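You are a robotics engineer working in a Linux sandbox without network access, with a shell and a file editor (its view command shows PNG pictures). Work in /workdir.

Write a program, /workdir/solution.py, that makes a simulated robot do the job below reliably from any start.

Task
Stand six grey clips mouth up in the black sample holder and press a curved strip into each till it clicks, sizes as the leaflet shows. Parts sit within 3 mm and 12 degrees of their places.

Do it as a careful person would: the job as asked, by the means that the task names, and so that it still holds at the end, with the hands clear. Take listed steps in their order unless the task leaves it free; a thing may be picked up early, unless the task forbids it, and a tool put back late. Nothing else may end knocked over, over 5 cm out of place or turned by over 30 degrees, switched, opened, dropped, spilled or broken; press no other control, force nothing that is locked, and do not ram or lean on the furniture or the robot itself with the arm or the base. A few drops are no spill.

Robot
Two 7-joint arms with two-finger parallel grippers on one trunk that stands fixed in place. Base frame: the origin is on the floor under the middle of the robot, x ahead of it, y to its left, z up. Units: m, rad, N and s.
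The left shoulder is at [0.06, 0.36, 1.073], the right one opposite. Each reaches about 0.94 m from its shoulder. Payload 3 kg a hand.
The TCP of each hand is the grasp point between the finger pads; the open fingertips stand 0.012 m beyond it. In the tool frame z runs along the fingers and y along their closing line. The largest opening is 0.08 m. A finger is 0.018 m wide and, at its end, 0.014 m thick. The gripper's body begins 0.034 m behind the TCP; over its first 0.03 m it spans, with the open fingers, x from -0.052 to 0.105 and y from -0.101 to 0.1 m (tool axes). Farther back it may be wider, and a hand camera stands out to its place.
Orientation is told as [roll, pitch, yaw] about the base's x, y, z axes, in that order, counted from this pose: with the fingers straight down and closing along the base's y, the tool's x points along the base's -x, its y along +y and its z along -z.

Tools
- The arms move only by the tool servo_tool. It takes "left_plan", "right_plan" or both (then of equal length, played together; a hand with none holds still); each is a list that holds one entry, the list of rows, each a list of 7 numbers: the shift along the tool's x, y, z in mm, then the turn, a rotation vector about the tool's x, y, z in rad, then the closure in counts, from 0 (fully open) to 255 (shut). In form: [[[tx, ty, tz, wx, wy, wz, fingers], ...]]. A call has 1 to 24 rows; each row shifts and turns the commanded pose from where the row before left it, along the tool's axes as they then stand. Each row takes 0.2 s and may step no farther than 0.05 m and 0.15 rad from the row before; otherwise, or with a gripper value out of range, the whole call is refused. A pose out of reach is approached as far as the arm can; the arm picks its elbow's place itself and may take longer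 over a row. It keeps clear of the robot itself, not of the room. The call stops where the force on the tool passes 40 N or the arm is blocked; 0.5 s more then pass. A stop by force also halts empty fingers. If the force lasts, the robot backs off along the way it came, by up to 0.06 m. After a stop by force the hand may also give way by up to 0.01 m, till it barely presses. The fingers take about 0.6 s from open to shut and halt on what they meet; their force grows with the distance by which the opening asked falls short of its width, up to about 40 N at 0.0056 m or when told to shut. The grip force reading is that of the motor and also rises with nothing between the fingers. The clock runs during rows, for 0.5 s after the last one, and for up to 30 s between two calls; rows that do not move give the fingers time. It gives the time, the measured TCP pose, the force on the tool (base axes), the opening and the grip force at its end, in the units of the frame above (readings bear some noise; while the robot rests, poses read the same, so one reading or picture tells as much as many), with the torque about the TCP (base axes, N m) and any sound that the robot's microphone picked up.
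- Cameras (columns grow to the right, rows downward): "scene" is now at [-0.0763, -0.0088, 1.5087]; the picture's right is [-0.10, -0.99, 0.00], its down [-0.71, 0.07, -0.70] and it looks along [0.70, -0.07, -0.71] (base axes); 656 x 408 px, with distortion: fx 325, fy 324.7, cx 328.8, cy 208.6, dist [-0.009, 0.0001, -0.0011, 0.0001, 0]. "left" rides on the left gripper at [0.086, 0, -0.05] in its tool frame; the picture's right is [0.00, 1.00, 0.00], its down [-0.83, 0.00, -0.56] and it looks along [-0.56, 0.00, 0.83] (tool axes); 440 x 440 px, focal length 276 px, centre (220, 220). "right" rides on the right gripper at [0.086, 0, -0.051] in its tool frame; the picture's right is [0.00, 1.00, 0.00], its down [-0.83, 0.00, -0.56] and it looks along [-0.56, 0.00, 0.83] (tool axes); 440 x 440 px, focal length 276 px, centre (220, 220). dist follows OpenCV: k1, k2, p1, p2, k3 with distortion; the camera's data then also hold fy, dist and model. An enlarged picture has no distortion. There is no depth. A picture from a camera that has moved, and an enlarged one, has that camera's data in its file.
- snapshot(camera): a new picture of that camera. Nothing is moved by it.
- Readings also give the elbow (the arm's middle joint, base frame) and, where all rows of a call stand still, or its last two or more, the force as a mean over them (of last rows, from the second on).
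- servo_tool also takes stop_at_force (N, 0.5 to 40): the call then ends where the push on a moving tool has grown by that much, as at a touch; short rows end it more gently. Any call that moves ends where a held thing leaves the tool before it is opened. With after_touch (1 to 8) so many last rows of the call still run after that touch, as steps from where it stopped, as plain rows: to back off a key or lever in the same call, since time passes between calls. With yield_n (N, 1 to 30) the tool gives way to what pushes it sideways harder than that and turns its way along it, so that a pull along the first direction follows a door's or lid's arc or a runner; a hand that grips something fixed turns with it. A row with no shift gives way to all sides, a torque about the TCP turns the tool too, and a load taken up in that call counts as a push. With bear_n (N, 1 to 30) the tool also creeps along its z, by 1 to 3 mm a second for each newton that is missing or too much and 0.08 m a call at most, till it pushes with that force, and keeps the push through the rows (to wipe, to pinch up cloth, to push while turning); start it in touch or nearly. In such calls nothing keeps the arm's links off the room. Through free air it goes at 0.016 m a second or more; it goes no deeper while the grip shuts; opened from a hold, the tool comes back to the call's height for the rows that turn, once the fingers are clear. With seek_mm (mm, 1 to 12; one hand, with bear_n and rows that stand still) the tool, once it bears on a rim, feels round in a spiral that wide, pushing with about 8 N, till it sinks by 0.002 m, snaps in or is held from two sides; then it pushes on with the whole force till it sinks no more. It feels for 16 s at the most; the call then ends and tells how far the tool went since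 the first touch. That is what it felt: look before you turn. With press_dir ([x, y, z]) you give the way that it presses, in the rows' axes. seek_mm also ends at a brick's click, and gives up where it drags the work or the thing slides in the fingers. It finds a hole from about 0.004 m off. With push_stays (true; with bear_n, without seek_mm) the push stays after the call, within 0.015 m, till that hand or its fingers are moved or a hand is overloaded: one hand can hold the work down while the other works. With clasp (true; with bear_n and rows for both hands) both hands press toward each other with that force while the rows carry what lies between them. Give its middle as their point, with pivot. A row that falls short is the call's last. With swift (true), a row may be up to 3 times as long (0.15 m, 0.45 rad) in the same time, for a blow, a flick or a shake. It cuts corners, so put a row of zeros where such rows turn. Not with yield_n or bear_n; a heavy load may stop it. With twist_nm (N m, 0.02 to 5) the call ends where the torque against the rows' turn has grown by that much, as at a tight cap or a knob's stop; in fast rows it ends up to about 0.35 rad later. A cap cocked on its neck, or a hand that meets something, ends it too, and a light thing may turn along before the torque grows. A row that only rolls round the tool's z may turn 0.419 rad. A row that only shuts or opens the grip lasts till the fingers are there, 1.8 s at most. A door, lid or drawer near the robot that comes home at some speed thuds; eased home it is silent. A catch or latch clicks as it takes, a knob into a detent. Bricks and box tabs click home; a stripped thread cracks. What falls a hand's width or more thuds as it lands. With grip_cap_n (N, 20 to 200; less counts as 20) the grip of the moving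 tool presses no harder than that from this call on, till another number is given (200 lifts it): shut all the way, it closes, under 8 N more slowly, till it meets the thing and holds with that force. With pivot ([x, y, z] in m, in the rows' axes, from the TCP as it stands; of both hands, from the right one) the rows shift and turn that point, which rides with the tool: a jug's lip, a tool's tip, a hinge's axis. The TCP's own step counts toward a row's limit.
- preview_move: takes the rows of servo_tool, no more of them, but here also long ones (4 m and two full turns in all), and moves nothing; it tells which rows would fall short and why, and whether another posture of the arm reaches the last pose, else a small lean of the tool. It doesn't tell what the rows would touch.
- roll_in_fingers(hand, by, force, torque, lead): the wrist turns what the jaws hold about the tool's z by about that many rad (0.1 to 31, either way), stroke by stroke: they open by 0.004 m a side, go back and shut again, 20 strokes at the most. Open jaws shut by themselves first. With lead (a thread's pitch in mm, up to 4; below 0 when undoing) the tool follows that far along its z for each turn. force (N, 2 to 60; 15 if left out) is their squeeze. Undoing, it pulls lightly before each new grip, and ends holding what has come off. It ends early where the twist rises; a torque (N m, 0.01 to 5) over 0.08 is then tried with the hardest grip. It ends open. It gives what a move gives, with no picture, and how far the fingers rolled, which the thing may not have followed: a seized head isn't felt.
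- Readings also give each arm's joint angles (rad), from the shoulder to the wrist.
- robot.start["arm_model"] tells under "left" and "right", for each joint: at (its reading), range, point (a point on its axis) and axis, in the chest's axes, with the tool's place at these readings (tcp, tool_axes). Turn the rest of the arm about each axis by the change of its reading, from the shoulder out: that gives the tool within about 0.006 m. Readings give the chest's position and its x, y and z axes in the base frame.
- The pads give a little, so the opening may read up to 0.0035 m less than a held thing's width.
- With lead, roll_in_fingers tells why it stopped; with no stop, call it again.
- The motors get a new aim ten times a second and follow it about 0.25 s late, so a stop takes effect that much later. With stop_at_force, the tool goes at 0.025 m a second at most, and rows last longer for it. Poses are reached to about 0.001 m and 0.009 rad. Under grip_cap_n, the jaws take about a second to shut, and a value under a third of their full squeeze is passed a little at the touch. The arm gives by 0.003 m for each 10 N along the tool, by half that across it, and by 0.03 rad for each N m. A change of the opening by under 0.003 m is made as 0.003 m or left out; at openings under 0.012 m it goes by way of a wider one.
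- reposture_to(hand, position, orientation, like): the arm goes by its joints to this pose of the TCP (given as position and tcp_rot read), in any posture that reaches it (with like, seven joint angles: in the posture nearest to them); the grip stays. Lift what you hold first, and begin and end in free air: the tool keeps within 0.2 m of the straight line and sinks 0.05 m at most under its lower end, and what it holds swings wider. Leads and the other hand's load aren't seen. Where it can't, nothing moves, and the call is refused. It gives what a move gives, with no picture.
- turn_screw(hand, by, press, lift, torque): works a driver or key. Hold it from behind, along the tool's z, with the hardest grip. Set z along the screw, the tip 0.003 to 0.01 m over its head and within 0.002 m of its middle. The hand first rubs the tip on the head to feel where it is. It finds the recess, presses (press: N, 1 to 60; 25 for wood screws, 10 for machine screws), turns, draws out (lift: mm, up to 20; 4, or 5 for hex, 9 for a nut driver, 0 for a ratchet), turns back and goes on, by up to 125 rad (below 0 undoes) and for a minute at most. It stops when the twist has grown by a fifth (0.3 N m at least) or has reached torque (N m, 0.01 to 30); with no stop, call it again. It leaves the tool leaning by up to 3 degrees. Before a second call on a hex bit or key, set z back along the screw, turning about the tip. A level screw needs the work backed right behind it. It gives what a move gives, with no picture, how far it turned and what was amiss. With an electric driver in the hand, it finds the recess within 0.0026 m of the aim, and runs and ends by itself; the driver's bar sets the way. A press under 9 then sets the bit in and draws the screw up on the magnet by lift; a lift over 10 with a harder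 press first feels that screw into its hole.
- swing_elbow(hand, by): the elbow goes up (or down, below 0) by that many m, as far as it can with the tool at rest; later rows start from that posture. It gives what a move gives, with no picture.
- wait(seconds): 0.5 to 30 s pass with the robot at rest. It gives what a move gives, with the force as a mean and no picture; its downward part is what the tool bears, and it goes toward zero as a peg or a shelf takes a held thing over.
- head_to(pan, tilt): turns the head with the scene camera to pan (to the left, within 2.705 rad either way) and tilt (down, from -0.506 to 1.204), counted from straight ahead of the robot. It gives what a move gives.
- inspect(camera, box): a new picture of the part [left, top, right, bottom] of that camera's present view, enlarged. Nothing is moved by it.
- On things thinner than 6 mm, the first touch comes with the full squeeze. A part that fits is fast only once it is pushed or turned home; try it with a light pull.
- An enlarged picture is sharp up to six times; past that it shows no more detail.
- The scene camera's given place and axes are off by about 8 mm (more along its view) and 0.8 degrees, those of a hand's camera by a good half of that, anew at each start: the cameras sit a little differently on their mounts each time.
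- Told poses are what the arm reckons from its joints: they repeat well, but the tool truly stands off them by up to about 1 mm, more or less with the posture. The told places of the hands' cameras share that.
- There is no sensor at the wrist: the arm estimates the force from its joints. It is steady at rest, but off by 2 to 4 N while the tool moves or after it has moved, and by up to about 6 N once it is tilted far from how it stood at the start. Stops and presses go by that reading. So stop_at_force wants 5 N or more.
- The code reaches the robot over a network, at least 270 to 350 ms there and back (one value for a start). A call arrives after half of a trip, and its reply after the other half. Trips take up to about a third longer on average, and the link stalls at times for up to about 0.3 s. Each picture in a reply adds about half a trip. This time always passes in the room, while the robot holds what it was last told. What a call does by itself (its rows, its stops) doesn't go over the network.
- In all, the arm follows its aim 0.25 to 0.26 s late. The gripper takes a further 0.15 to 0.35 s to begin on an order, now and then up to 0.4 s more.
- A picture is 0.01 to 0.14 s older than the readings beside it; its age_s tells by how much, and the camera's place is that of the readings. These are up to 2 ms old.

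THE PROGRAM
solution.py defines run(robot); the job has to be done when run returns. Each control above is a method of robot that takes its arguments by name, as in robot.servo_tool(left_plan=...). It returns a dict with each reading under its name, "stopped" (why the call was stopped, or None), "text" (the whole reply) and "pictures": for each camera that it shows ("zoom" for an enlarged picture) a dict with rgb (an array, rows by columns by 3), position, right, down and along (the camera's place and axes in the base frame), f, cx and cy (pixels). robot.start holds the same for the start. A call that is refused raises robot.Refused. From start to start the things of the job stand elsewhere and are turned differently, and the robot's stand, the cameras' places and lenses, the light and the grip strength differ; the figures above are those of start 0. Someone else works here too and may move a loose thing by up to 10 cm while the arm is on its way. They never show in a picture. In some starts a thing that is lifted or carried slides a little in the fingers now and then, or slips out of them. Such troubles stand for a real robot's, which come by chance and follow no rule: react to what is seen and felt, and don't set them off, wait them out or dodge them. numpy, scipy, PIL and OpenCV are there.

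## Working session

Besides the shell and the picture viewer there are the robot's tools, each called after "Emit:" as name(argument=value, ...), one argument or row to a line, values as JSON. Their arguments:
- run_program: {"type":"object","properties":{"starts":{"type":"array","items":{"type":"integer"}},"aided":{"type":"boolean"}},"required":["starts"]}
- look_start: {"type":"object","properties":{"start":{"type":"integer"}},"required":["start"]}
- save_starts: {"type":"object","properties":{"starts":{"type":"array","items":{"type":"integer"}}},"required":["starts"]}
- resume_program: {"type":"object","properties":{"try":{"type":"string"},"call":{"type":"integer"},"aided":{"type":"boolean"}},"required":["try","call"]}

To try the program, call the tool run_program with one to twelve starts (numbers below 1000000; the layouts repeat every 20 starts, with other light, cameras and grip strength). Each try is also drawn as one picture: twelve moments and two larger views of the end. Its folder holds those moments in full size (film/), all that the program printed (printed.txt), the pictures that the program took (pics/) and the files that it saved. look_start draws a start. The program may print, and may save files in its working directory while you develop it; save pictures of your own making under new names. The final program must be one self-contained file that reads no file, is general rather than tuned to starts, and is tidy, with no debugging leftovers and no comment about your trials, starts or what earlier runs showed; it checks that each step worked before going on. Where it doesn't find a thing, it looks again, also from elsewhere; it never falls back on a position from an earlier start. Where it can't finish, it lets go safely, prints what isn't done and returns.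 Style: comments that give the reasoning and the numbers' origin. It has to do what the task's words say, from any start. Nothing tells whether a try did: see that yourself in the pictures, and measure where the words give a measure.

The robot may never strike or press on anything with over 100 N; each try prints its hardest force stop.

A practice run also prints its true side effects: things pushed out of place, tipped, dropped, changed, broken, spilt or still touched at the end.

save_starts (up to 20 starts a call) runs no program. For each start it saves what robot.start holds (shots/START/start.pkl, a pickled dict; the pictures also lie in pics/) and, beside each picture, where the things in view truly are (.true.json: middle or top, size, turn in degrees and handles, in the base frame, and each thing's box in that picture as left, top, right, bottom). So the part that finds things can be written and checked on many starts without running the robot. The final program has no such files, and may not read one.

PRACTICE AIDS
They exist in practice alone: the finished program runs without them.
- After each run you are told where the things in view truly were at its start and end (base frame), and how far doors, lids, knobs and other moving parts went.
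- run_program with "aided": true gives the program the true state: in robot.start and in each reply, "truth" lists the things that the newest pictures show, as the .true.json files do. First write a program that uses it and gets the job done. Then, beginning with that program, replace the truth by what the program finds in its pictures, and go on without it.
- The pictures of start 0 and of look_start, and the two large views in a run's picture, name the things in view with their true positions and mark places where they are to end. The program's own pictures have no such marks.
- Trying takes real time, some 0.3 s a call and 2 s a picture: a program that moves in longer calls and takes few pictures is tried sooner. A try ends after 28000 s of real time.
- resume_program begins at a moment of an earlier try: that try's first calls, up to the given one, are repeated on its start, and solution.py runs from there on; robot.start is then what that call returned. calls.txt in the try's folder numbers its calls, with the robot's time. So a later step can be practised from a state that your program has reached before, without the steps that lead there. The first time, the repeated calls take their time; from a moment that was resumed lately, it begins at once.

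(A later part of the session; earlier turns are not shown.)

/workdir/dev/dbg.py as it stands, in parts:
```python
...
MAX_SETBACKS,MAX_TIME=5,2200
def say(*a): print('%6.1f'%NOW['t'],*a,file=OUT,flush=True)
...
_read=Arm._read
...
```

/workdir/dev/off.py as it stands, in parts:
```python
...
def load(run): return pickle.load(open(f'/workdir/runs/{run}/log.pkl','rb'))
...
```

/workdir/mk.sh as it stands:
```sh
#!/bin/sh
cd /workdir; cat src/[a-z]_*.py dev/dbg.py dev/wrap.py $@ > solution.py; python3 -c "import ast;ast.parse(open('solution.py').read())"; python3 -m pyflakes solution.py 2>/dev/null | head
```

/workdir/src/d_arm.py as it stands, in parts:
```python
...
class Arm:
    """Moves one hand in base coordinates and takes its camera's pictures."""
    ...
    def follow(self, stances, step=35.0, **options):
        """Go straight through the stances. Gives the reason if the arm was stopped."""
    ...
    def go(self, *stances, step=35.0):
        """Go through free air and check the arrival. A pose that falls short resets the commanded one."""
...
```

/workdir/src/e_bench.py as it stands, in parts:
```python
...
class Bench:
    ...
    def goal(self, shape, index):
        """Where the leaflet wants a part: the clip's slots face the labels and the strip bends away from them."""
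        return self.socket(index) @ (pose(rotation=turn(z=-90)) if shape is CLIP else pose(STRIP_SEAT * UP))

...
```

Emit:
run_program(
  starts=[9],
)

```text
start 9: the program ran to its end; ended at 330 s after 203 calls; force stops 0; side effects: none; picture: runs/026_start9/film.png
truly, at the start (base frame, m): upright grey clip middle [0.724, -0.023, 0.747], turned -109.0 degrees; upright grey clip middle [0.685, -0.149, 0.747], turned 108.0 degrees; upright grey clip middle [0.68, 0.033, 0.747], turned 53.0 degrees; upright grey clip middle [0.549, -0.231, 0.742], turned 99.0 degrees; upright grey clip middle [0.612, -0.191, 0.747], turned -165.0 degrees; upright grey clip middle [0.729, -0.209, 0.747], turned -161.0 degrees; short sample strip middle [0.762, -0.204, 0.762], turned -90.0 degrees; short sample strip middle [0.762, -0.096, 0.762], turned -90.0 degrees; medium sample strip middle [0.767, -0.24, 0.765], turned -90.0 degrees; medium sample strip middle [0.767, -0.132, 0.765], turned -90.0 degrees; long sample strip middle [0.775, -0.06, 0.768], turned -90.0 degrees; long sample strip middle [0.775, -0.168, 0.768], turned -90.0 degrees; white sample box lid flap middle [0.545, 0.11, 0.741], turned to 0.0 degrees (shut 90.0, open 0.0); white sample box lid middle [0.545, 0.206, 0.741], turned to 0.0 degrees (shut 90.0, open 0.0); white sample box right lid wing middle [0.429, 0.203, 0.741], turned to 0.0 degrees (shut 90.0, open 0.0); ink pad middle [0.46, -0.648, 0.828], turned -180.0 degrees
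truly, at the end (base frame, m): upright grey clip middle [0.724, -0.023, 0.747], turned -109.0 degrees; upright grey clip middle [0.685, -0.149, 0.747], turned 108.0 degrees; upright grey clip middle [0.68, 0.033, 0.747], turned 53.0 degrees; upright grey clip middle [0.612, -0.191, 0.747], turned -165.0 degrees; upright grey clip middle [0.729, -0.209, 0.747], turned -161.0 degrees; short sample strip middle [0.762, -0.204, 0.762], turned -90.0 degrees; short sample strip middle [0.762, -0.096, 0.762], turned -90.0 degrees; medium sample strip middle [0.767, -0.24, 0.765], turned -90.0 degrees; medium sample strip middle [0.767, -0.132, 0.765], turned -90.0 degrees; long sample strip middle [0.775, -0.06, 0.768], turned -90.0 degrees; long sample strip middle [0.775, -0.168, 0.768], turned -90.0 degrees; white sample box lid flap middle [0.545, 0.11, 0.741], turned to 0.0 degrees (shut 90.0, open 0.0); white sample box lid middle [0.545, 0.206, 0.741], turned to 0.0 degrees (shut 90.0, open 0.0); white sample box right lid wing middle [0.429, 0.203, 0.741], turned to 0.0 degrees (shut 90.0, open 0.0); white sample box left lid wing middle [0.66, 0.203, 0.741], turned to 0.0 degrees (shut 90.0, open 0.0); white sample box right side middle [0.419, 0.412, 0.741], turned to 0.0 degrees (shut 90.0, open 0.0)
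truly, parts that move: white sample box lid flap turns from 90 (shut) to 0 (open) degrees: 0 at the start, 0 to 0 on the way, 0 at the end; white sample box lid turns from 90 (shut) to 0 (open) degrees: 0 at the start, 0 to 0 on the way, 0 at the end; white sample box right lid wing turns from 90 (shut) to 0 (open) degrees: 0 at the start, 0 to 0 on the way, 0 at the end; white sample box right side turns from 90 (shut) to 0 (open) degrees: 0 at the start, 0 to 0 on the way, 0 at the end; white sample box right front ear turns from 90 (shut) to 0 (open) degrees: -0 at the start, -0 to -0 on the way, -0 at the end; white sample box right back ear turns from 90 (shut) to 0 (open) degrees: 0 at the start, 0 to 0 on the way, 0 at the end; white sample box left lid wing turns from 90 (shut) to 0 (open) degrees: 0 at the start, 0 to 0 on the way, 0 at the end
```

```bash
cd /workdir && cut -c1-330 runs/026_start9/out.txt
```

```text
   5.5 home  [ 550. -150.    0.    0.] coarse ok real ok [ 0.16  0.27  0.24  2.28 -0.12  0.61  0.49] fine ok
   9.2  pick [481.18   7.71 -52.43  44.  ] coarse ok real ok [0.09 0.58 0.47 2.08 0.73 0.82 0.84] fine ok
  14.6   put [428.     7.71   0.   -46.  ] coarse ok real ok [ 2.1   0.97 -1.24  2.48 -0.83 -0.2   2.09] fine ok
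  17.8 home  [ 650. -150.    0.    0.] coarse ok real ok [0.33 0.48 0.01 1.93 0.   0.74 0.34] fine ok
  21.0  pick [ 624.86 -279.68   39.7    44.  ] coarse ok real ok [ 0.25  0.82 -0.01  1.46 -0.29  1.57 -0.33] fine ok
  28.0   put [ 528.   -279.68    0.    -46.  ] coarse ok real ok [ 1.87  1.33 -1.19  2.57  2.6   0.67 -1.24] fine ok
  30.9 home  [ 550. -150.    0.    0.] coarse ok real ok [ 1.7   0.96 -1.36  2.19  1.15  1.08 -0.32] fine ok
  35.1  pick [ 512.77 -235.86   81.37   44.  ] coarse ok real ok [ 1.68  1.12 -1.19  2.18  0.47  1.04 -1.29] fine ok
  40.0   put [ 428.   -235.86    0.    -46.  ] coarse ok real ok [ 2.11  0.99 -1.17  2.71  2.86  0.39 -1.54] fine ok
  43.9 home  [ 650. -150.    0.    0.] coarse ok real ok [ 1.25  0.81 -1.02  1.88  0.86  0.96 -0.18] fine ok
  47.9  pick [532.76 -80.92  77.59  44.  ] coarse ok real ok [ 1.41  0.96 -0.87  1.72  0.18  1.34 -0.86] fine ok
  52.6   put [528.   -80.92   0.   -46.  ] coarse ok real ok [ 1.79  1.   -0.97  2.13  2.56  0.03 -1.3 ] fine ok
  57.0 home  [ 550. -150.    0.    0.] coarse ok real ok [ 1.57  0.65 -1.17  2.23  0.85  0.83 -0.17] fine ok
  59.9  pick [462.97 -65.21   0.05  44.  ] coarse ok real ok [ 1.22  0.84 -0.84  1.8   0.8   1.65 -0.  ] fine ok
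  64.2   put [428.   -65.21   0.   -46.  ] coarse ok real ok [ 2.19  1.09 -1.01  2.37  2.29  0.06 -0.73] fine ok
  67.3 home  [ 650. -150.    0.    0.] coarse ok real ok [ 1.28  0.86 -1.07  1.86  0.91  1.01 -0.2 ] fine ok
  70.6  pick [ 575.35 -359.68   33.03   44.  ] coarse ok real ok [ 0.96  1.03 -1.    1.75  0.39  1.46 -0.82] fine ok
  74.7   put [ 528.   -359.68    0.    -46.  ] coarse ok real ok [ 1.31  0.62 -1.1   2.55  2.77  0.53 -2.23] fine ok
  78.5 home  [ 550. -150.    0.    0.] coarse ok real ok [ 1.61  0.72 -1.22  2.22  0.93  0.88 -0.21] fine ok
  84.2  pick [ 450.35 -301.96  147.62   44.  ] coarse ok real ok [ 1.72  0.86 -1.15  2.93 -0.03 -0.41 -1.72] fine ok
  90.8   put [ 428.   -301.96    0.    -46.  ] coarse ok real ok [ 2.    0.97 -1.22  2.82  2.85  0.57 -1.67] fine ok
  94.8 home  [ 650. -150.    0.    0.] coarse ok real ok [ 1.25  0.82 -1.03  1.87  0.86  0.97 -0.18] fine ok
 103.8  pick [ 558.04 -201.66  223.64   44.  ] coarse ok real SHORT 28 [ 0.39  0.47 -0.07  2.57  0.02 -0.57 -3.1 ] fine ok
 111.7 home  [ 550. -150.    0.    0.] coarse ok real ok [ 1.73  1.1  -1.42  2.18  1.25  1.19 -0.36] fine ok
 115.9  pick [526.17 -93.84  78.6   44.  ] coarse ok real ok [ 1.66  1.27 -1.2   1.76  0.56  1.41 -1.15] fine ok
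 120.7   put [428.   -93.84   0.   -46.  ] coarse ok real ok [ 2.26  1.17 -1.06  2.46  2.32  0.17 -0.7 ] fine ok
 123.7 home  [ 650. -150.    0.    0.] coarse ok real ok [ 1.33  0.96 -1.17  1.85  1.02  1.09 -0.25] fine ok
 131.8  pick [ 557.69 -347.71  220.08   44.  ] coarse ok real SHORT 32 [-0.09  0.43  0.16  2.63  0.01 -0.56 -3.25] fine ok
 139.8 home  [ 550. -150.    0.    0.] coarse ok real ok [ 1.72  1.09 -1.41  2.19  1.24  1.18 -0.36] fine ok
 144.6  pick [ 481.61 -367.86  105.75   44.  ] coarse ok real ok [ 1.75  1.16 -1.15  2.62  0.87  0.43 -2.  ] fine ok
 150.1   put [ 428.   -367.86    0.    -46.  ] coarse ok real ok [ 1.71  0.7  -1.32  2.86  2.85  0.66 -2.13] fine ok
 154.1 home  [ 650. -150.    0.    0.] coarse ok real ok [ 1.13  0.7  -0.86  1.88  0.68  0.89 -0.08] fine ok
 162.5  pick [ 607.67 -144.15  202.71   44.  ] coarse ok real SHORT 7 [ 0.64  0.6  -0.25  2.4   0.   -0.57 -2.93] fine ok
 170.3 home  [ 550. -150.    0.    0.] coarse ok real ok [ 1.72  1.06 -1.41  2.18  1.22  1.17 -0.35] fine ok
 173.9  pick [ 433.96 -182.13   51.58   44.  ] coarse ok real ok [ 1.72  1.11 -1.22  2.11  0.62  1.47 -0.91] fine ok
 178.3   put [ 428.   -182.13    0.    -46.  ] coarse ok real ok [ 2.28  1.21 -1.11  2.64  2.57  0.35 -0.98] fine ok
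 182.3 home  [ 650. -150.    0.    0.] coarse ok real ok [ 1.35  0.99 -1.2   1.84  1.05  1.11 -0.26] fine ok
 189.9  pick [ 536.23 -131.4   181.37   44.  ] coarse ok real ok [ 1.41  0.73 -0.8   2.58  0.12 -0.55 -2.4 ] fine ok
 198.1   put [ 528.  -131.4    0.   -46. ] coarse ok real ok [ 1.74  0.92 -1.02  2.22  2.8   0.12 -1.66] fine ok
 201.7 home  [ 550. -150.    0.    0.] coarse ok real ok [ 1.59  0.68 -1.19  2.22  0.88  0.85 -0.18] fine ok
 211.3  pick [ 489.29 -302.96  177.16   44.  ] coarse ok real ok [ 0.19  0.18 -0.05  2.6  -2.83  0.41 -0.15] fine ok
 222.5   put [ 428.   -302.96    0.    -46.  ] coarse ok real ok [ 1.99  0.95 -1.23  2.82  2.85  0.56 -1.71] fine ok
 226.0 home  [ 650. -150.    0.    0.] coarse ok real ok [ 1.23  0.8  -1.    1.87  0.83  0.96 -0.16] fine ok
 231.8  pick [ 580.95 -190.1   148.5    44.  ] coarse ok real ok [ 1.56  0.89 -1.07  2.44 -0.16 -0.06 -1.64] fine ok
 238.4   put [ 528.  -190.1    0.   -46. ] coarse ok real ok [ 1.69  0.85 -1.06  2.34  2.85  0.23 -1.83] fine ok
 242.1 home  [ 550. -150.    0.    0.] coarse ok real ok [ 1.6   0.7  -1.21  2.22  0.91  0.88 -0.21] fine ok
 247.3  pick [444.79 -51.17 125.48  44.  ] coarse ok real ok [ 1.99  0.84 -1.06  2.3   0.    0.68 -1.21] fine ok
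 253.1   put [428.   -51.17   0.   -46.  ] coarse ok real ok [ 2.07  0.98 -0.98  2.26  2.63 -0.06 -1.22] fine ok
 257.0 home  [ 650. -150.    0.    0.] coarse ok real ok [ 1.28  0.87 -1.08  1.86  0.91  1.02 -0.2 ] fine ok
 265.1  pick [ 608.71 -333.77  164.78   44.  ] coarse ok real ok [-0.08  0.4   0.1   2.25 -2.44  0.34 -0.5 ] fine ok
 274.9   put [ 528.   -333.77    0.    -46.  ] coarse ok real ok [-1.56  1.15  1.23  2.63 -2.62  0.82  1.63] fine ok
 277.9 home  [ 550. -150.    0.    0.] coarse ok real ok [-0.92  1.15  1.44  2.17 -1.28  1.24  1.18] fine ok
 285.3  pick [ 449.13 -383.3   182.22   44.  ] coarse ok real ok [-1.83  0.93  1.24  2.78 -2.75  0.59 -1.44] fine ok
 293.4   put [ 428.  -383.3    0.   -46. ] coarse ok real ok [-2.18  1.46  1.05  2.92 -2.78  0.85  1.11] fine ok
 297.2 home  [ 650. -150.    0.    0.] coarse ok real ok [-0.76  1.41  1.5   1.82 -1.44  1.47  1.04] fine ok
 301.1  pick [616.13 -25.56  55.73  44.  ] coarse ok real ok [ 0.31  1.49  1.18  0.59 -1.3   2.19 -0.15] fine ok
 305.7   put [528.   -25.56   0.   -46.  ] coarse ok real ok [-0.6   1.27  1.29  2.34 -2.36  1.37  1.94] fine ok
 308.7 home  [ 550. -150.    0.    0.] coarse ok real ok [-0.94  1.35  1.52  2.17 -1.42  1.41  1.21] fine ok
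 313.7  pick [ 457.4  -416.81  113.09   44.  ] coarse ok real ok [-1.47  1.05  1.41  2.72 -2.    1.63 -0.66] fine ok
 319.3   put [ 428. -400.    0.  -46.] coarse ok real ok [-2.23  1.45  1.05  2.9  -2.75  0.8   1.05] fine ok
 322.9 home  [ 650. -150.    0.    0.] coarse ok real ok [-0.76  1.41  1.5   1.82 -1.42  1.46  1.03] fine ok
 325.5  pick [601.99 -43.99  -6.98  44.  ] coarse ok real ok [-0.24  1.48  1.29  1.11 -0.74  1.81  0.97] fine ok
 329.8   put [528.   -43.99   0.   -46.  ] coarse ok real ok [-0.56  1.01  1.21  2.35 -2.25  1.18  2.06] fine ok
```

```bash
cd /workdir && cat > dev/x_reach.py <<'EOF'
def run(robot):
    try: _test(robot)
    except Exception: say(traceback.format_exc())
def _test(robot):
    global MAX_TIME,MAX_SETBACKS
    MAX_TIME=1e9; MAX_SETBACKS=1e9
    idle=Arm(robot,'left'); idle.go(np.array([400,420,1050,0,0,0.]))
    arm=Arm(robot,'right'); rnd=np.random.default_rng(2)
    J=lambda:np.array(arm.reply['right_joint angles'])
    def mv(name,goal):
        for k in range(4):
            arm.follow([goal]); e=abs(arm.stance-goal).max()
            if e<2.5:
                if k or name=='  put': say(name,goal[[0,1,3,4]],'ok after',k,J(),arm.reply['right_elbow'])
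                return True
            say(name,goal[[0,1,3,4]],'SHORT',arm.stance-goal,J(),arm.reply['right_elbow'])
            arm.aim=arm.stance; a=arm.stance
            try:
                r=robot.swing_elbow(hand='right',by=-0.1); arm._read(r); say('   swing',J(),r['right_elbow'],arm.stance-a,r['text'][:r['text'].find('time:')][:150]); arm.aim=arm.stance
            except robot.Refused as e: say('refused',e)
        return False
    for k in range(24):
        front=[400,500][k%2]
        home=np.array([front+150,-150,880,0,0,0.])
        mv('home ',home)
        r=robot.swing_elbow(hand='right',by=0.4); arm._read(r); say('up',J(),r['right_elbow'],arm.stance-home)
        pick=np.array([front+rnd.uniform(30,130),rnd.uniform(-420,-130),830,rnd.uniform(165,230),44,0])
        if not mv(' pick',pick): continue
        mv('  put',np.array([front+28,np.clip(pick[1],-400,30),830,0,-46,0]))
EOF
./mk.sh dev/x_reach.py
```

```text
(no output)
```

Emit:
run_program(
  starts=[9],
)

```text
start 9: the program ran to its end; ended at 576 s after 200 calls; force stops 0; side effects: none; picture: runs/027_start9/film.png
truly, at the start (base frame, m): upright grey clip middle [0.724, -0.023, 0.747], turned -109.0 degrees; upright grey clip middle [0.685, -0.149, 0.747], turned 108.0 degrees; upright grey clip middle [0.68, 0.033, 0.747], turned 53.0 degrees; upright grey clip middle [0.549, -0.231, 0.742], turned 99.0 degrees; upright grey clip middle [0.612, -0.191, 0.747], turned -165.0 degrees; upright grey clip middle [0.729, -0.209, 0.747], turned -161.0 degrees; short sample strip middle [0.762, -0.204, 0.762], turned -90.0 degrees; short sample strip middle [0.762, -0.096, 0.762], turned -90.0 degrees; medium sample strip middle [0.767, -0.24, 0.765],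 turned -90.0 degrees; medium sample strip middle [0.767, -0.132, 0.765], turned -90.0 degrees; long sample strip middle [0.775, -0.06, 0.768], turned -90.0 degrees; long sample strip middle [0.775, -0.168, 0.768], turned -90.0 degrees; white sample box lid flap middle [0.545, 0.11, 0.741], turned to 0.0 degrees (shut 90.0, open 0.0); white sample box lid middle [0.545, 0.206, 0.741], turned to 0.0 degrees (shut 90.0, open 0.0); white sample box right lid wing middle [0.429, 0.203, 0.741], turned to 0.0 degrees (shut 90.0, open 0.0); ink pad middle [0.46, -0.648, 0.828], turned -180.0 degrees
truly, at the end (base frame, m): upright grey clip middle [0.724, -0.023, 0.747], turned -109.0 degrees; upright grey clip middle [0.685, -0.149, 0.747], turned 108.0 degrees; upright grey clip middle [0.68, 0.033, 0.747], turned 53.0 degrees; upright grey clip middle [0.549, -0.231, 0.742], turned 99.0 degrees; upright grey clip middle [0.612, -0.191, 0.747], turned -165.0 degrees; upright grey clip middle [0.729, -0.209, 0.747], turned -161.0 degrees; short sample strip middle [0.762, -0.204, 0.762], turned -90.0 degrees; short sample strip middle [0.762, -0.096, 0.762], turned -90.0 degrees; medium sample strip middle [0.767, -0.24, 0.765], turned -90.0 degrees; medium sample strip middle [0.767, -0.132, 0.765], turned -90.0 degrees; long sample strip middle [0.775, -0.06, 0.768], turned -90.0 degrees; long sample strip middle [0.775, -0.168, 0.768], turned -90.0 degrees; white sample box right side middle [0.419, 0.412, 0.741], turned to 0.0 degrees (shut 90.0, open 0.0); white sample box right front ear middle [0.419, 0.519, 0.741], turned to -0.0 degrees (shut 90.0, open 0.0); white sample box right back ear middle [0.419, 0.307, 0.741], turned to 0.0 degrees (shut 90.0, open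 0.0); white sample box middle [0.545, 0.412, 0.741], turned -180.0 degrees
truly, parts that move: white sample box lid flap turns from 90 (shut) to 0 (open) degrees: 0 at the start, 0 to 0 on the way, 0 at the end; white sample box lid turns from 90 (shut) to 0 (open) degrees: 0 at the start, 0 to 0 on the way, 0 at the end; white sample box right lid wing turns from 90 (shut) to 0 (open) degrees: 0 at the start, 0 to 0 on the way, 0 at the end; white sample box right side turns from 90 (shut) to 0 (open) degrees: 0 at the start, 0 to 0 on the way, 0 at the end; white sample box right front ear turns from 90 (shut) to 0 (open) degrees: -0 at the start, -0 to -0 on the way, -0 at the end; white sample box right back ear turns from 90 (shut) to 0 (open) degrees: 0 at the start, 0 to 0 on the way, 0 at the end
```

```bash
cd /workdir && cut -c1-230 runs/027_start9/out.txt | head -90
```

```text
   6.0 up [ 0.15  0.27  0.24  2.29 -0.11  0.6   0.48] [0.2151, -0.316, 1.3571] [-0.4  0.  -0.1  0.   0.   0. ]
  24.6   put [ 428.   -333.44    0.    -46.  ] ok after 0 [-1.99  1.43  1.09  2.95 -2.82  0.99  1.32] [-0.0029, -0.6799, 1.08]
  30.1 up [ 0.16  0.49  0.19  1.92 -0.13  0.74  0.42] [0.274, -0.309, 1.3141] [0.4  0.9  0.6  0.   0.   0.17]
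  47.4   put [ 528.   -245.97    0.    -46.  ] ok after 0 [-1.34  1.26  1.26  2.64 -2.59  1.08  1.69] [0.2081, -0.6421, 1.144]
  52.7 up [ 0.09  0.27  0.3   2.28 -0.14  0.6   0.5 ] [0.218, -0.32, 1.3558] [ 0.3   0.7  -0.4   0.11  0.    0.11]
  69.8   put [ 428. -400.    0.  -46.] ok after 0 [-2.22  1.46  1.04  2.9  -2.76  0.81  1.07] [-0.0759, -0.6569, 1.0671]
  76.1 up [ 0.01  0.51  0.35  1.92 -0.24  0.75  0.49] [0.2811, -0.3289, 1.312] [ 0.2  -0.2   0.3   0.11 -0.11  0.29]
  92.2   put [ 528.   -256.94    0.    -46.  ] ok after 0 [-1.29  1.07  1.25  2.62 -2.56  0.95  1.83] [0.2138, -0.6179, 1.2013]
  97.7 up [-0.14  0.3   0.53  2.28 -0.27  0.61  0.59] [0.226, -0.3411, 1.354] [ 0.7   0.2   0.    0.11 -0.29  0.11]
 111.7   put [ 428.  -225.9    0.   -46. ] SHORT [ 8.9   0.   -0.7  32.63 15.4   0.1 ] [-0.39  0.35  0.64  2.93  0.   -0.57 -0.41] [0.2361, -0.38, 1.3479]
 112.8    swing [-0.39  0.35  0.64  2.93  0.   -0.57 -0.41] [0.2351, -0.3789, 1.3479] [0.  0.1 0.1 0.  0.  0. ] 
 114.0   put [ 428.  -225.9    0.   -46. ] SHORT [ 9.    0.3   0.   32.63 15.4   0.1 ] [-0.39  0.34  0.64  2.93  0.   -0.57 -0.41] [0.2351, -0.3789, 1.3479]
 115.2    swing [-0.39  0.34  0.64  2.93  0.   -0.57 -0.41] [0.2351, -0.3789, 1.3479] [0. 0. 0. 0. 0. 0.] 
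 117.0   put [ 428.  -225.9    0.   -46. ] SHORT [ 9.4   1.2   1.3  32.1  15.4   0.05] [-0.39  0.34  0.64  2.93  0.01 -0.57 -0.4 ] [0.2341, -0.3771, 1.349]
 118.2    swing [-0.39  0.34  0.64  2.93  0.01 -0.57 -0.4 ] [0.2341, -0.3771, 1.349] [0.  0.  0.1 0.  0.  0. ] 
 119.2   put [ 428.  -225.9    0.   -46. ] SHORT [ 9.1   0.9   2.3  31.31 15.4   0.1 ] [-0.33  0.32  0.58  2.94 -0.01 -0.57 -0.35] [0.2312, -0.37, 1.3508]
 120.3    swing [-0.33  0.32  0.58  2.94 -0.01 -0.57 -0.35] [0.2312, -0.37, 1.3508] [0.1 0.  0.  0.  0.  0. ] 
 124.3 up [ 0.49  0.48 -0.16  1.92  0.11  0.74  0.27] [0.259, -0.268, 1.3151] [ 0.7  -0.5  -0.2   0.   -0.23  0.  ]
 143.1   put [ 528.   -139.44    0.    -46.  ] ok after 0 [-0.9   1.07  1.26  2.52 -2.41  1.14  1.98] [0.3012, -0.5391, 1.203]
 148.0 up [-0.12  0.3   0.51  2.27 -0.26  0.62  0.58] [0.226, -0.3389, 1.353] [ 0.9   0.7  -0.5   0.11  0.06 -0.06]
 163.5   put [ 428.  -365.7    0.   -46. ] SHORT [ 6.6  -0.1  -0.7  25.69 12.31 -0.1 ] [-1.16  0.46  0.87  3.   -0.16 -0.57 -0.7 ] [0.1918, -0.5059, 1.3329]
 165.0    swing [-1.33  0.58  1.1   3.    0.14 -0.57 -1.  ] [0.1811, -0.541, 1.3171] [-0.2  -0.5  -0.1  -0.23 -0.11  0.  ] 
 166.0   put [ 428.  -365.7    0.   -46. ] SHORT [ 6.3  -0.4  -0.7  24.98 12.31  0.  ] [-1.26  0.52  1.01  3.    0.02 -0.57 -0.86] [0.1862, -0.526, 1.325]
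 167.2    swing [-1.26  0.52  1.02  3.    0.02 -0.57 -0.87] [0.1862, -0.526, 1.325] [ 0.    0.    0.    0.11  0.   -0.  ] 
 168.3   put [ 428.  -365.7    0.   -46. ] SHORT [ 5.9  -0.4   0.6  25.06 12.2  -0.1 ] [-1.27  0.52  1.02  3.    0.02 -0.57 -0.86] [0.185, -0.5252, 1.326]
 169.5    swing [-1.27  0.52  1.02  3.    0.02 -0.57 -0.86] [0.185, -0.5252, 1.326] [ 0.1  0.1 -0.1  0.   0.   0. ] 
 170.5   put [ 428.  -365.7    0.   -46. ] SHORT [ 5.9  -0.4   0.4  24.42 11.91  0.35] [-1.27  0.53  1.02  3.    0.01 -0.58 -0.86] [0.185, -0.5281, 1.3239]
 171.7    swing [-1.27  0.53  1.02  3.    0.01 -0.58 -0.86] [0.185, -0.527, 1.3242] [0.  0.  0.1 0.  0.  0. ] 
 176.2 up [ 0.48  0.49 -0.15  1.92  0.1   0.75  0.27] [0.2601, -0.2689, 1.3138] [ 0.6  -0.6   0.    0.11  0.17 -0.23]
 195.8   put [ 528.   -161.55    0.    -46.  ] ok after 0 [-1.09  1.37  1.29  2.58 -2.54  1.29  1.74] [0.276, -0.6019, 1.114]
 200.6 up [-0.28  0.34  0.67  2.27 -0.35  0.64  0.65] [0.233, -0.3568, 1.35] [ 0.7  -1.2  -0.2   0.23  0.    0.  ]
 214.6   put [ 428.   -151.98    0.    -46.  ] SHORT [ 6.1  -0.42  0.7  32.   14.72  0.1 ] [ 0.27  0.32  0.22  2.86  0.03 -0.58 -0.13] [0.2239, -0.296, 1.348]
 215.8    swing [ 0.27  0.32  0.23  2.86  0.03 -0.58 -0.13] [0.2239, -0.296, 1.348] [ 0.  -0.2 -0.2  0.   0.   0. ] 
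 216.8   put [ 428.   -151.98    0.    -46.  ] SHORT [ 6.1  -0.22  1.7  31.03 14.72  0.1 ] [ 0.39  0.31  0.1   2.86 -0.01 -0.57 -0.05] [0.2179, -0.286, 1.349]
 218.0    swing [ 0.39  0.31  0.1   2.86 -0.01 -0.57 -0.06] [0.2179, -0.286, 1.349] [ 0.2 -0.3 -0.1  0.   0.   0. ] 
 219.2   put [ 428.   -151.98    0.    -46.  ] SHORT [ 7.5  -0.52  2.6  29.65 14.72  0.1 ] [ 0.46  0.3   0.04  2.86 -0.01 -0.57 -0.02] [0.2139, -0.2799, 1.3501]
 220.3    swing [ 0.46  0.3   0.04  2.86 -0.01 -0.57 -0.02] [0.2139, -0.2799, 1.3501] [0.   0.3  0.1  0.06 0.   0.  ] 
 221.3   put [ 428.   -151.98    0.    -46.  ] SHORT [ 7.2  -0.12  3.6  28.74 14.72  0.1 ] [ 0.55  0.3  -0.04  2.86 -0.02 -0.57  0.03] [0.209, -0.2739, 1.3499]
 222.5    swing [ 0.55  0.3  -0.04  2.86 -0.02 -0.56  0.02] [0.2089, -0.2741, 1.3512] [0.  0.5 0.2 0.  0.  0. ] 
 225.9 up [ 0.65  0.5  -0.33  1.93  0.23  0.74  0.2 ] [0.251, -0.2481, 1.313] [-0.4  -1.    0.8  -0.11 -0.4   0.06]
 241.1   put [ 528.   -388.91    0.    -46.  ] ok after 0 [-1.77  1.35  1.21  2.62 -2.63  0.8   1.34] [0.072, -0.684, 1.1151]
 247.0 up [-0.13  0.29  0.53  2.29 -0.26  0.61  0.59] [0.2241, -0.341, 1.3549] [ 0.   -1.7   0.8  -0.23 -0.29  0.11]
 263.6   put [ 428.   -163.51    0.    -46.  ] SHORT [ 4.5   0.41  1.8  33.73 15.   -0.26] [ 0.15  0.31  0.3   2.88  0.01 -0.57 -0.19] [0.226, -0.31, 1.35]
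 264.8    swing [ 0.15  0.31  0.3   2.88  0.01 -0.57 -0.19] [0.226, -0.31, 1.35] [ 0.1   0.2   0.2  -0.03 -0.   -0.1 ] 
 265.8   put [ 428.   -163.51    0.    -46.  ] SHORT [ 4.6   0.61  2.8  32.92 14.89 -0.26] [ 0.16  0.31  0.3   2.88  0.03 -0.57 -0.18] [0.2239, -0.3082, 1.35]
 267.0    swing [ 0.16  0.31  0.3   2.88  0.03 -0.57 -0.18] [0.2239, -0.3082, 1.35] [ 0.   -0.1  -0.1   0.    0.11 -0.  ] 
 268.3   put [ 428.   -163.51    0.    -46.  ] SHORT [ 5.6   0.41  3.9  32.43 14.89 -0.36] [ 0.23  0.3   0.23  2.88  0.   -0.57 -0.14] [0.2211, -0.3033, 1.3509]
 269.4    swing [ 0.23  0.3   0.23  2.88  0.   -0.57 -0.14] [0.2211, -0.3033, 1.3509] [-0.1  -0.1  -0.2  -0.03  0.    0.1 ] 
 270.5   put [ 428.   -163.51    0.    -46.  ] SHORT [ 5.9   1.11  4.2  31.43 14.89 -0.26] [ 0.25  0.3   0.23  2.88  0.03 -0.57 -0.13] [0.2191, -0.301, 1.352]
 271.6    swing [ 0.25  0.3   0.23  2.88  0.03 -0.57 -0.13] [0.22, -0.301, 1.3519] [-0.1 -0.2 -0.1  0.   0.   0. ] 
 275.3 up [ 0.43  0.48 -0.1   1.93  0.07  0.74  0.3 ] [0.2621, -0.275, 1.315] [ 0.   -0.8   0.    0.    0.   -0.11]
 290.3   put [ 528.   -233.11    0.    -46.  ] SHORT [ 9.9  -0.19  0.5  21.45 10.19 -0.1 ] [-0.09  0.44  0.32  2.68  0.02 -0.57 -0.24] [0.267, -0.3529, 1.325]
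 291.4    swing [-0.09  0.44  0.32  2.68  0.02 -0.57 -0.24] [0.267, -0.3529, 1.325] [ 0.1 -0.4 -0.2  0.   0.   0. ] 
 292.4   put [ 528.   -233.11    0.    -46.  ] SHORT [10.1  -0.39  1.6  20.95 10.19 -0.05] [-0.06  0.43  0.28  2.68  0.01 -0.57 -0.21] [0.265, -0.3481, 1.3269]
 293.6    swing [-0.06  0.43  0.28  2.68  0.01 -0.57 -0.21] [0.265, -0.3481, 1.3269] [ 0.  -0.2 -0.1  0.   0.   0. ] 
 294.6   put [ 528.   -233.11    0.    -46.  ] SHORT [10.1  -0.79  2.7  20.07 10.19 -0.1 ] [-0.02  0.43  0.25  2.68  0.   -0.57 -0.18] [0.264, -0.343, 1.3279]
 295.8    swing [-0.02  0.43  0.25  2.68  0.01 -0.57 -0.18] [0.264, -0.343, 1.3279] [-0.1 -0.1 -0.2  0.   0.   0. ] 
 296.8   put [ 528.   -233.11    0.    -46.  ] SHORT [10.5  -0.89  2.6  19.44 10.02  0.35] [-0.02  0.43  0.25  2.68  0.   -0.58 -0.17] [0.2649, -0.344, 1.3268]
 298.0    swing [-0.02  0.43  0.25  2.68  0.   -0.58 -0.17] [0.2649, -0.344, 1.3268] [0.1 0.  0.1 0.  0.  0. ] 
 301.4 up [ 0.99  0.31 -0.57  2.28  0.28  0.62  0.21] [0.1871, -0.2489, 1.3527] [ 0.3   0.6  -0.1  -0.11  0.   -0.11]
 319.4   put [ 428.  -247.9    0.   -46. ] ok after 0 [-1.45  1.06  1.3   2.91 -2.62  1.11  1.92] [0.175, -0.6339, 1.2101]
 325.1 up [ 0.01  0.51  0.36  1.91 -0.25  0.77  0.5 ] [0.282, -0.3299, 1.3111] [ 0.7  -0.8   0.3   0.    0.4  -0.23]
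 340.7   put [ 528.   -161.25    0.    -46.  ] SHORT [ 5.7   0.15  1.3  20.86  9.39  0.  ] [ 0.36  0.45  0.07  2.62  0.11 -0.57 -0.07] [0.2561, -0.28, 1.3219]
 341.9    swing [ 0.36  0.45  0.07  2.62  0.11 -0.57 -0.07] [0.2558, -0.28, 1.3211] [-0.3   0.1  -0.9   0.08 -0.   -0.1 ] 
 343.0   put [ 528.   -161.25    0.    -46.  ] SHORT [ 5.5   0.25  1.4  19.96  9.39 -0.1 ] [ 0.56  0.45 -0.15  2.63 -0.01 -0.57  0.11] [0.2458, -0.259, 1.322]
 344.2    swing [ 0.56  0.45 -0.14  2.63 -0.01 -0.57  0.1 ] [0.2458, -0.259, 1.322] [ 0.1 -0.1 -0.2  0.   0.   0. ] 
 345.2   put [ 528.   -161.25    0.    -46.  ] SHORT [ 6.1   0.25  1.7  19.14  9.1  -0.15] [ 0.57  0.45 -0.15  2.62  0.02 -0.57  0.1 ] [0.245, -0.256, 1.321]
 346.4    swing [ 0.57  0.45 -0.15  2.62  0.02 -0.57  0.1 ] [0.245, -0.256, 1.321] [ 0.  -0.1 -0.1  0.   0.   0. ] 
 347.4   put [ 528.   -161.25    0.    -46.  ] SHORT [ 6.4   1.45  2.7  18.14  9.1  -0.2 ] [ 0.65  0.46 -0.22  2.62  0.01 -0.57  0.15] [0.2403, -0.2471, 1.321]
 348.5    swing [ 0.64  0.46 -0.22  2.62  0.01 -0.57  0.15] [0.2403, -0.2471, 1.321] [ 0.1 -0.5 -0.1  0.   0.   0. ] 
 351.9 up [ 0.86  0.28 -0.44  2.29  0.21  0.6   0.26] [0.192, -0.262, 1.3551] [-0.3  -0.3  -0.4   0.23 -0.23  0.  ]
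 367.5   put [ 428.   -275.56    0.    -46.  ] SHORT [13.9  -0.14  0.   33.14 14.2  -0.1 ] [-0.61  0.35  0.62  2.95 -0.22 -0.57 -0.43] [0.2291, -0.4192, 1.3461]
 369.1    swing [-0.93  0.49  1.02  2.95  0.18 -0.56 -0.82] [0.229, -0.4679, 1.3309] [-0.1  0.   0.3  0.   0.   0. ] 
 370.2   put [ 428.   -275.56    0.    -46.  ] SHORT [14.    0.26  1.   32.68 13.86  0.26] [-0.81  0.42  0.85  2.96 -0.03 -0.56 -0.61] [0.228, -0.4452, 1.3402]
 371.4    swing [-0.81  0.42  0.85  2.96 -0.03 -0.56 -0.61] [0.228, -0.446, 1.3401] [ 0.   -0.5   0.   -0.11  0.06  0.  ] 
 372.5   put [ 428.   -275.56    0.    -46.  ] SHORT [13.9  -0.24  1.   32.05 13.91  0.26] [-0.8   0.42  0.85  2.96 -0.02 -0.57 -0.61] [0.2278, -0.4449, 1.34]
 373.7    swing [-0.8   0.42  0.85  2.96 -0.02 -0.57 -0.61] [0.2279, -0.4441, 1.3401] [0. 0. 0. 0. 0. 0.] 
 374.7   put [ 428.   -275.56    0.    -46.  ] SHORT [13.8  -0.24  2.2  31.54 13.91  0.26] [-0.8   0.41  0.86  2.96 -0.01 -0.57 -0.6 ] [0.227, -0.4428, 1.341]
 375.9    swing [-0.8   0.41  0.86  2.96 -0.01 -0.57 -0.6 ] [0.227, -0.4428, 1.341] [ 0.1 -0.1 -0.1  0.   0.   0. ] 
 380.2 up [ 0.5   0.48 -0.17  1.93  0.11  0.74  0.27] [0.2591, -0.267, 1.3151] [-0.7   0.1  -0.4   0.23 -0.17 -0.17]
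 394.9   put [ 528.   -268.38    0.    -46.  ] ok after 0 [ 1.57  0.77 -1.1   2.47  2.85  0.39 -2.  ] [0.133, -0.113, 1.2741]
 400.3 up [ 0.64  0.27 -0.23  2.28  0.1   0.61  0.34] [0.2, -0.2791, 1.357] [ 0.    0.   -0.3   0.    0.   -0.29]
 417.6   put [ 428. -400.    0.  -46.] ok after 0 [-2.18  1.38  1.09  2.89 -2.77  0.77  1.16] [-0.0609, -0.6632, 1.0971]
 423.7 up [-0.12  0.54  0.49  1.92 -0.36  0.77  0.57] [0.2869, -0.3489, 1.308] [-0.5  -1.6  -0.2  -0.   -0.23 -0.11]
 442.5   put [ 528.   -159.66    0.    -46.  ] ok after 0 [-1.07  1.33  1.29  2.57 -2.52  1.27  1.77] [0.279, -0.5961, 1.1258]
 447.6 up [-0.14  0.3   0.53  2.28 -0.27  0.61  0.59] [0.225, -0.3409, 1.3539] [ 0.    0.    0.1   0.29 -0.17 -0.  ]
 462.0   put [ 428.   -137.63    0.    -46.  ] SHORT [ 7.    0.63  0.7  33.15 14.49  0.1 ] [ 0.15  0.35  0.4   2.84  0.17 -0.57 -0.25] [0.232, -0.3009, 1.344]
 463.1    swing [ 0.15  0.35  0.41  2.84  0.17 -0.57 -0.25] [0.232, -0.3009, 1.344] [ 0.1  -0.3  -0.2  -0.03  0.   -0.1 ] 
 464.2   put [ 428.   -137.63    0.    -46.  ] SHORT [ 7.1   0.53  0.5  32.72 14.49 -0.  ] [ 0.28  0.33  0.26  2.84  0.09 -0.57 -0.15] [0.2259, -0.29, 1.346]
 465.4    swing [ 0.28  0.33  0.26  2.84  0.09 -0.57 -0.15] [0.2261, -0.29, 1.3449] [ 0.  -0.2 -0.2  0.   0.   0. ] 
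```

```bash
cd /workdir && cat > dev/x_reach.py <<'EOF'
def run(robot):
    try: _test(robot)
    except Exception: say(traceback.format_exc())
def _test(robot):
    global MAX_TIME,MAX_SETBACKS
    MAX_TIME=1e9; MAX_SETBACKS=1e9
    idle=Arm(robot,'left'); idle.go(np.array([400,420,1050,0,0,0.]))
    arm=Arm(robot,'right'); rnd=np.random.default_rng(2)
    J=lambda:np.array(arm.reply['right_joint angles'])
    def mv(name,goal):
        for k in range(4):
            arm.follow([goal]); e=abs(arm.stance-goal).max()
            if e<2.5:
                if k: say(name,goal[[0,1,3,4]],'ok after',k,J(),arm.reply['right_elbow'])
                return True
            say(name,goal[[0,1,3,4]],'SHORT',np.round(arm.stance-goal),J())
            arm.aim=arm.stance
            arm.follow([np.r_[goal[:4],0,0]]); a=arm.stance
            try:
                r=robot.swing_elbow(hand='right',by=-0.15); arm._read(r); say('   swing',J(),r['right_elbow'],abs(arm.stance-a).max().round(1)); arm.aim=arm.stance
            except robot.Refused as e: say('refused',e)
        return False
    for k in range(30):
        front=[400,500][k%2]
        home=np.array([front+150,-150,880,0,0,0.])
        mv('home ',home)
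        if k<20: arm._read(robot.swing_elbow(hand='right',by=0.4))
        pick=np.array([front+rnd.uniform(30,130),rnd.uniform(-420,-130),830,rnd.uniform(165,240),44,0])
        if not mv(' pick',pick): continue
        mv('  put',np.array([front+28,np.clip(pick[1],-400,30),830,0,-46,0]))
EOF
./mk.sh dev/x_reach.py
```

```text
(no output)
```

Emit:
run_program(
  starts=[9],
)

```text
start 9: the program ran to its end; ended at 650 s after 188 calls; force stops 0; side effects: none; picture: runs/028_start9/film.png
truly, at the start (base frame, m): upright grey clip middle [0.724, -0.023, 0.747], turned -109.0 degrees; upright grey clip middle [0.685, -0.149, 0.747], turned 108.0 degrees; upright grey clip middle [0.68, 0.033, 0.747], turned 53.0 degrees; upright grey clip middle [0.549, -0.231, 0.742], turned 99.0 degrees; upright grey clip middle [0.612, -0.191, 0.747], turned -165.0 degrees; upright grey clip middle [0.729, -0.209, 0.747], turned -161.0 degrees; short sample strip middle [0.762, -0.204, 0.762], turned -90.0 degrees; short sample strip middle [0.762, -0.096, 0.762], turned -90.0 degrees; medium sample strip middle [0.767, -0.24, 0.765], turned -90.0 degrees; medium sample strip middle [0.767, -0.132, 0.765], turned -90.0 degrees; long sample strip middle [0.775, -0.06, 0.768], turned -90.0 degrees; long sample strip middle [0.775, -0.168, 0.768], turned -90.0 degrees; white sample box lid flap middle [0.545, 0.11, 0.741], turned to 0.0 degrees (shut 90.0, open 0.0); white sample box lid middle [0.545, 0.206, 0.741], turned to 0.0 degrees (shut 90.0, open 0.0); white sample box right lid wing middle [0.429, 0.203, 0.741], turned to 0.0 degrees (shut 90.0, open 0.0); ink pad middle [0.46, -0.648, 0.828], turned -180.0 degrees
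truly, at the end (base frame, m): upright grey clip middle [0.724, -0.023, 0.747], turned -109.0 degrees; upright grey clip middle [0.685, -0.149, 0.747], turned 108.0 degrees; upright grey clip middle [0.68, 0.033, 0.747], turned 53.0 degrees; upright grey clip middle [0.549, -0.231, 0.742], turned 99.0 degrees; upright grey clip middle [0.729, -0.209, 0.747], turned -161.0 degrees; short sample strip middle [0.762, -0.204, 0.762], turned -90.0 degrees; short sample strip middle [0.762, -0.096, 0.762], turned -90.0 degrees; medium sample strip middle [0.767, -0.24, 0.765], turned -90.0 degrees; medium sample strip middle [0.767, -0.132, 0.765], turned -90.0 degrees; long sample strip middle [0.775, -0.06, 0.768], turned -90.0 degrees; long sample strip middle [0.775, -0.168, 0.768], turned -90.0 degrees; ink pad middle [0.46, -0.648, 0.828], turned -180.0 degrees; white sample box right side middle [0.419, 0.412, 0.741], turned to 0.0 degrees (shut 90.0, open 0.0); white sample box right front ear middle [0.419, 0.519, 0.741], turned to -0.0 degrees (shut 90.0, open 0.0); white sample box right back ear middle [0.419, 0.307, 0.741], turned to 0.0 degrees (shut 90.0, open 0.0); white sample box middle [0.545, 0.412, 0.741], turned -180.0 degrees
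truly, parts that move: white sample box lid flap turns from 90 (shut) to 0 (open) degrees: 0 at the start, 0 to 0 on the way, 0 at the end; white sample box lid turns from 90 (shut) to 0 (open) degrees: 0 at the start, 0 to 0 on the way, 0 at the end; white sample box right lid wing turns from 90 (shut) to 0 (open) degrees: 0 at the start, 0 to 0 on the way, 0 at the end; white sample box right side turns from 90 (shut) to 0 (open) degrees: 0 at the start, 0 to 0 on the way, 0 at the end; white sample box right front ear turns from 90 (shut) to 0 (open) degrees: -0 at the start, -0 to -0 on the way, -0 at the end; white sample box right back ear turns from 90 (shut) to 0 (open) degrees: 0 at the start, 0 to 0 on the way, 0 at the end
```

```bash
cd /workdir && cut -c1-150 runs/028_start9/out.txt | head -60
```

```text
 106.8   put [ 428.  -225.9    0.   -46. ] SHORT [ 8.  1. -1. 33. 16. -0.] [-0.4   0.35  0.65  2.93  0.   -0.57 -0.42]
 112.0    swing [ 1.98  1.01 -1.41  2.62  1.41  1.01 -0.55] [0.0261, -0.0751, 1.2288] 0.4
 114.3   put [ 428.  -225.9    0.   -46. ] ok after 1 [ 2.32  1.35 -1.09  2.74  2.59  0.52 -0.9 ] [-0.1021, -0.078, 1.107]
 203.1   put [ 428.   -151.98    0.    -46.  ] SHORT [ 7. -0.  0. 33. 15.  0.] [ 0.3   0.32  0.18  2.86 -0.01 -0.56 -0.11]
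 207.8    swing [ 2.05  1.01 -1.37  2.53  1.37  1.   -0.36] [0.004, -0.078, 1.2281] 0.5
 210.2   put [ 428.   -151.98    0.    -46.  ] ok after 1 [ 2.39  1.37 -1.09  2.63  2.36  0.42 -0.6 ] [-0.122, -0.0901, 1.0979]
 269.9   put [ 528.   -233.11    0.    -46.  ] SHORT [ 9. -1.  1. 21. 10.  0.] [-0.12  0.44  0.35  2.68  0.01 -0.57 -0.24]
 274.4    swing [ 1.65  1.09 -1.33  2.33  1.35  1.07 -0.57] [0.1179, -0.0659, 1.2019] 0.4
 276.8   put [ 528.   -233.11    0.    -46.  ] ok after 1 [ 1.95  1.35 -1.18  2.52  2.53  0.59 -1.09] [0.0151, -0.039, 1.111]
 347.3 home  [ 650. -150.    0.    0.] SHORT [ 1. -4. -1. -0.  0.  0.] [-0.77  1.38  1.47  1.83 -1.41  1.43  1.04]
 350.7    swing [-0.75  1.72  1.7   1.82 -1.68  1.73  1.05] [0.346, -0.514, 1.0361] 0.4
 351.8 home  [ 650. -150.    0.    0.] ok after 1 [-0.76  1.7   1.68  1.82 -1.67  1.71  1.05] [0.3451, -0.516, 1.0429]
 383.0 STOP right [ 441.6 -401.5  833.3] [-0.2 -2.   1.3] stopped in row 6 (right hand): the arm was blocked
 383.0  pick [ 440.07 -408.8   217.65   44.  ] SHORT [ 2.  7.  3. -4. -1. -0.] [-1.72  0.87  1.09  2.53 -2.84 -0.01 -1.76]
 384.1 STOP right [ 441.1 -403.   831.8] [ 0.8 -0.2  0.2] stopped in row 2 (right hand): the arm was blocked
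 386.6    swing [-2.11  1.35  1.08  2.74 -2.04  0.46 -3.01] [-0.0401, -0.6691, 1.106] 0.3
 387.6  pick [ 440.07 -408.8   217.65   44.  ] ok after 1 [-2.09  1.3   1.04  2.72 -1.93  0.34 -3.18] [-0.037, -0.669, 1.117]
 439.3   put [ 428.   -137.63    0.    -46.  ] SHORT [ 8.  0.  1. 32. 14. -0.] [ 0.44  0.33  0.08  2.84 -0.01 -0.58 -0.05]
 443.8    swing [ 2.07  1.06 -1.38  2.5   1.39  1.05 -0.34] [-0.004, -0.0718, 1.2129] 0.9
 446.1   put [ 428.   -137.63    0.    -46.  ] ok after 1 [ 2.4   1.39 -1.09  2.61  2.31  0.41 -0.54] [-0.1249, -0.0923, 1.093]
 598.9 home  [ 650. -150.    0.    0.] SHORT [ 0. -2. -1. -0.  0. -0.] [-0.77  1.42  1.5   1.82 -1.44  1.47  1.05]
 602.2    swing [-0.75  1.72  1.7   1.82 -1.69  1.73  1.04] [0.346, -0.514, 1.0349] 0.5
 603.3 home  [ 650. -150.    0.    0.] ok after 1 [-0.75  1.7   1.68  1.82 -1.67  1.71  1.05] [0.346, -0.5149, 1.042]
```

```bash
cd /workdir && python3 - <<'EOF'
import json,glob
seen={}
for f in glob.glob('shots/*/pics/*.true.json'):
    d=json.load(open(f)); d=d['things'] if isinstance(d,dict) else d
    for t in d:
        n=t['name']
        if 'clip' in n or 'strip' in n or 'sample box' in n: continue
        seen.setdefault(n,(f.split('/')[1],{k:v for k,v in t.items() if k in('middle','top','size')}))
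for k,v in seen.items(): print(k,v)
EOF
ls runs/028_start9/film | head -20
```

```text
ink pad ('8', {'size': [0.11, 0.144, 0.016]})
yellow packet ('8', {'size': [0.055, 0.036, 0.021]})
orange packet ('13', {'size': [0.055, 0.036, 0.021]})
leaflet ('6', {'size': [0.42, 0.193, 0.265]})
00_0s.png
01_27s.png
02_58s.png
03_92s.png
04_119s.png
05_158s.png
06_206s.png
07_263s.png
08_335s.png
09_442s.png
10_553s.png
11_650s.png
```

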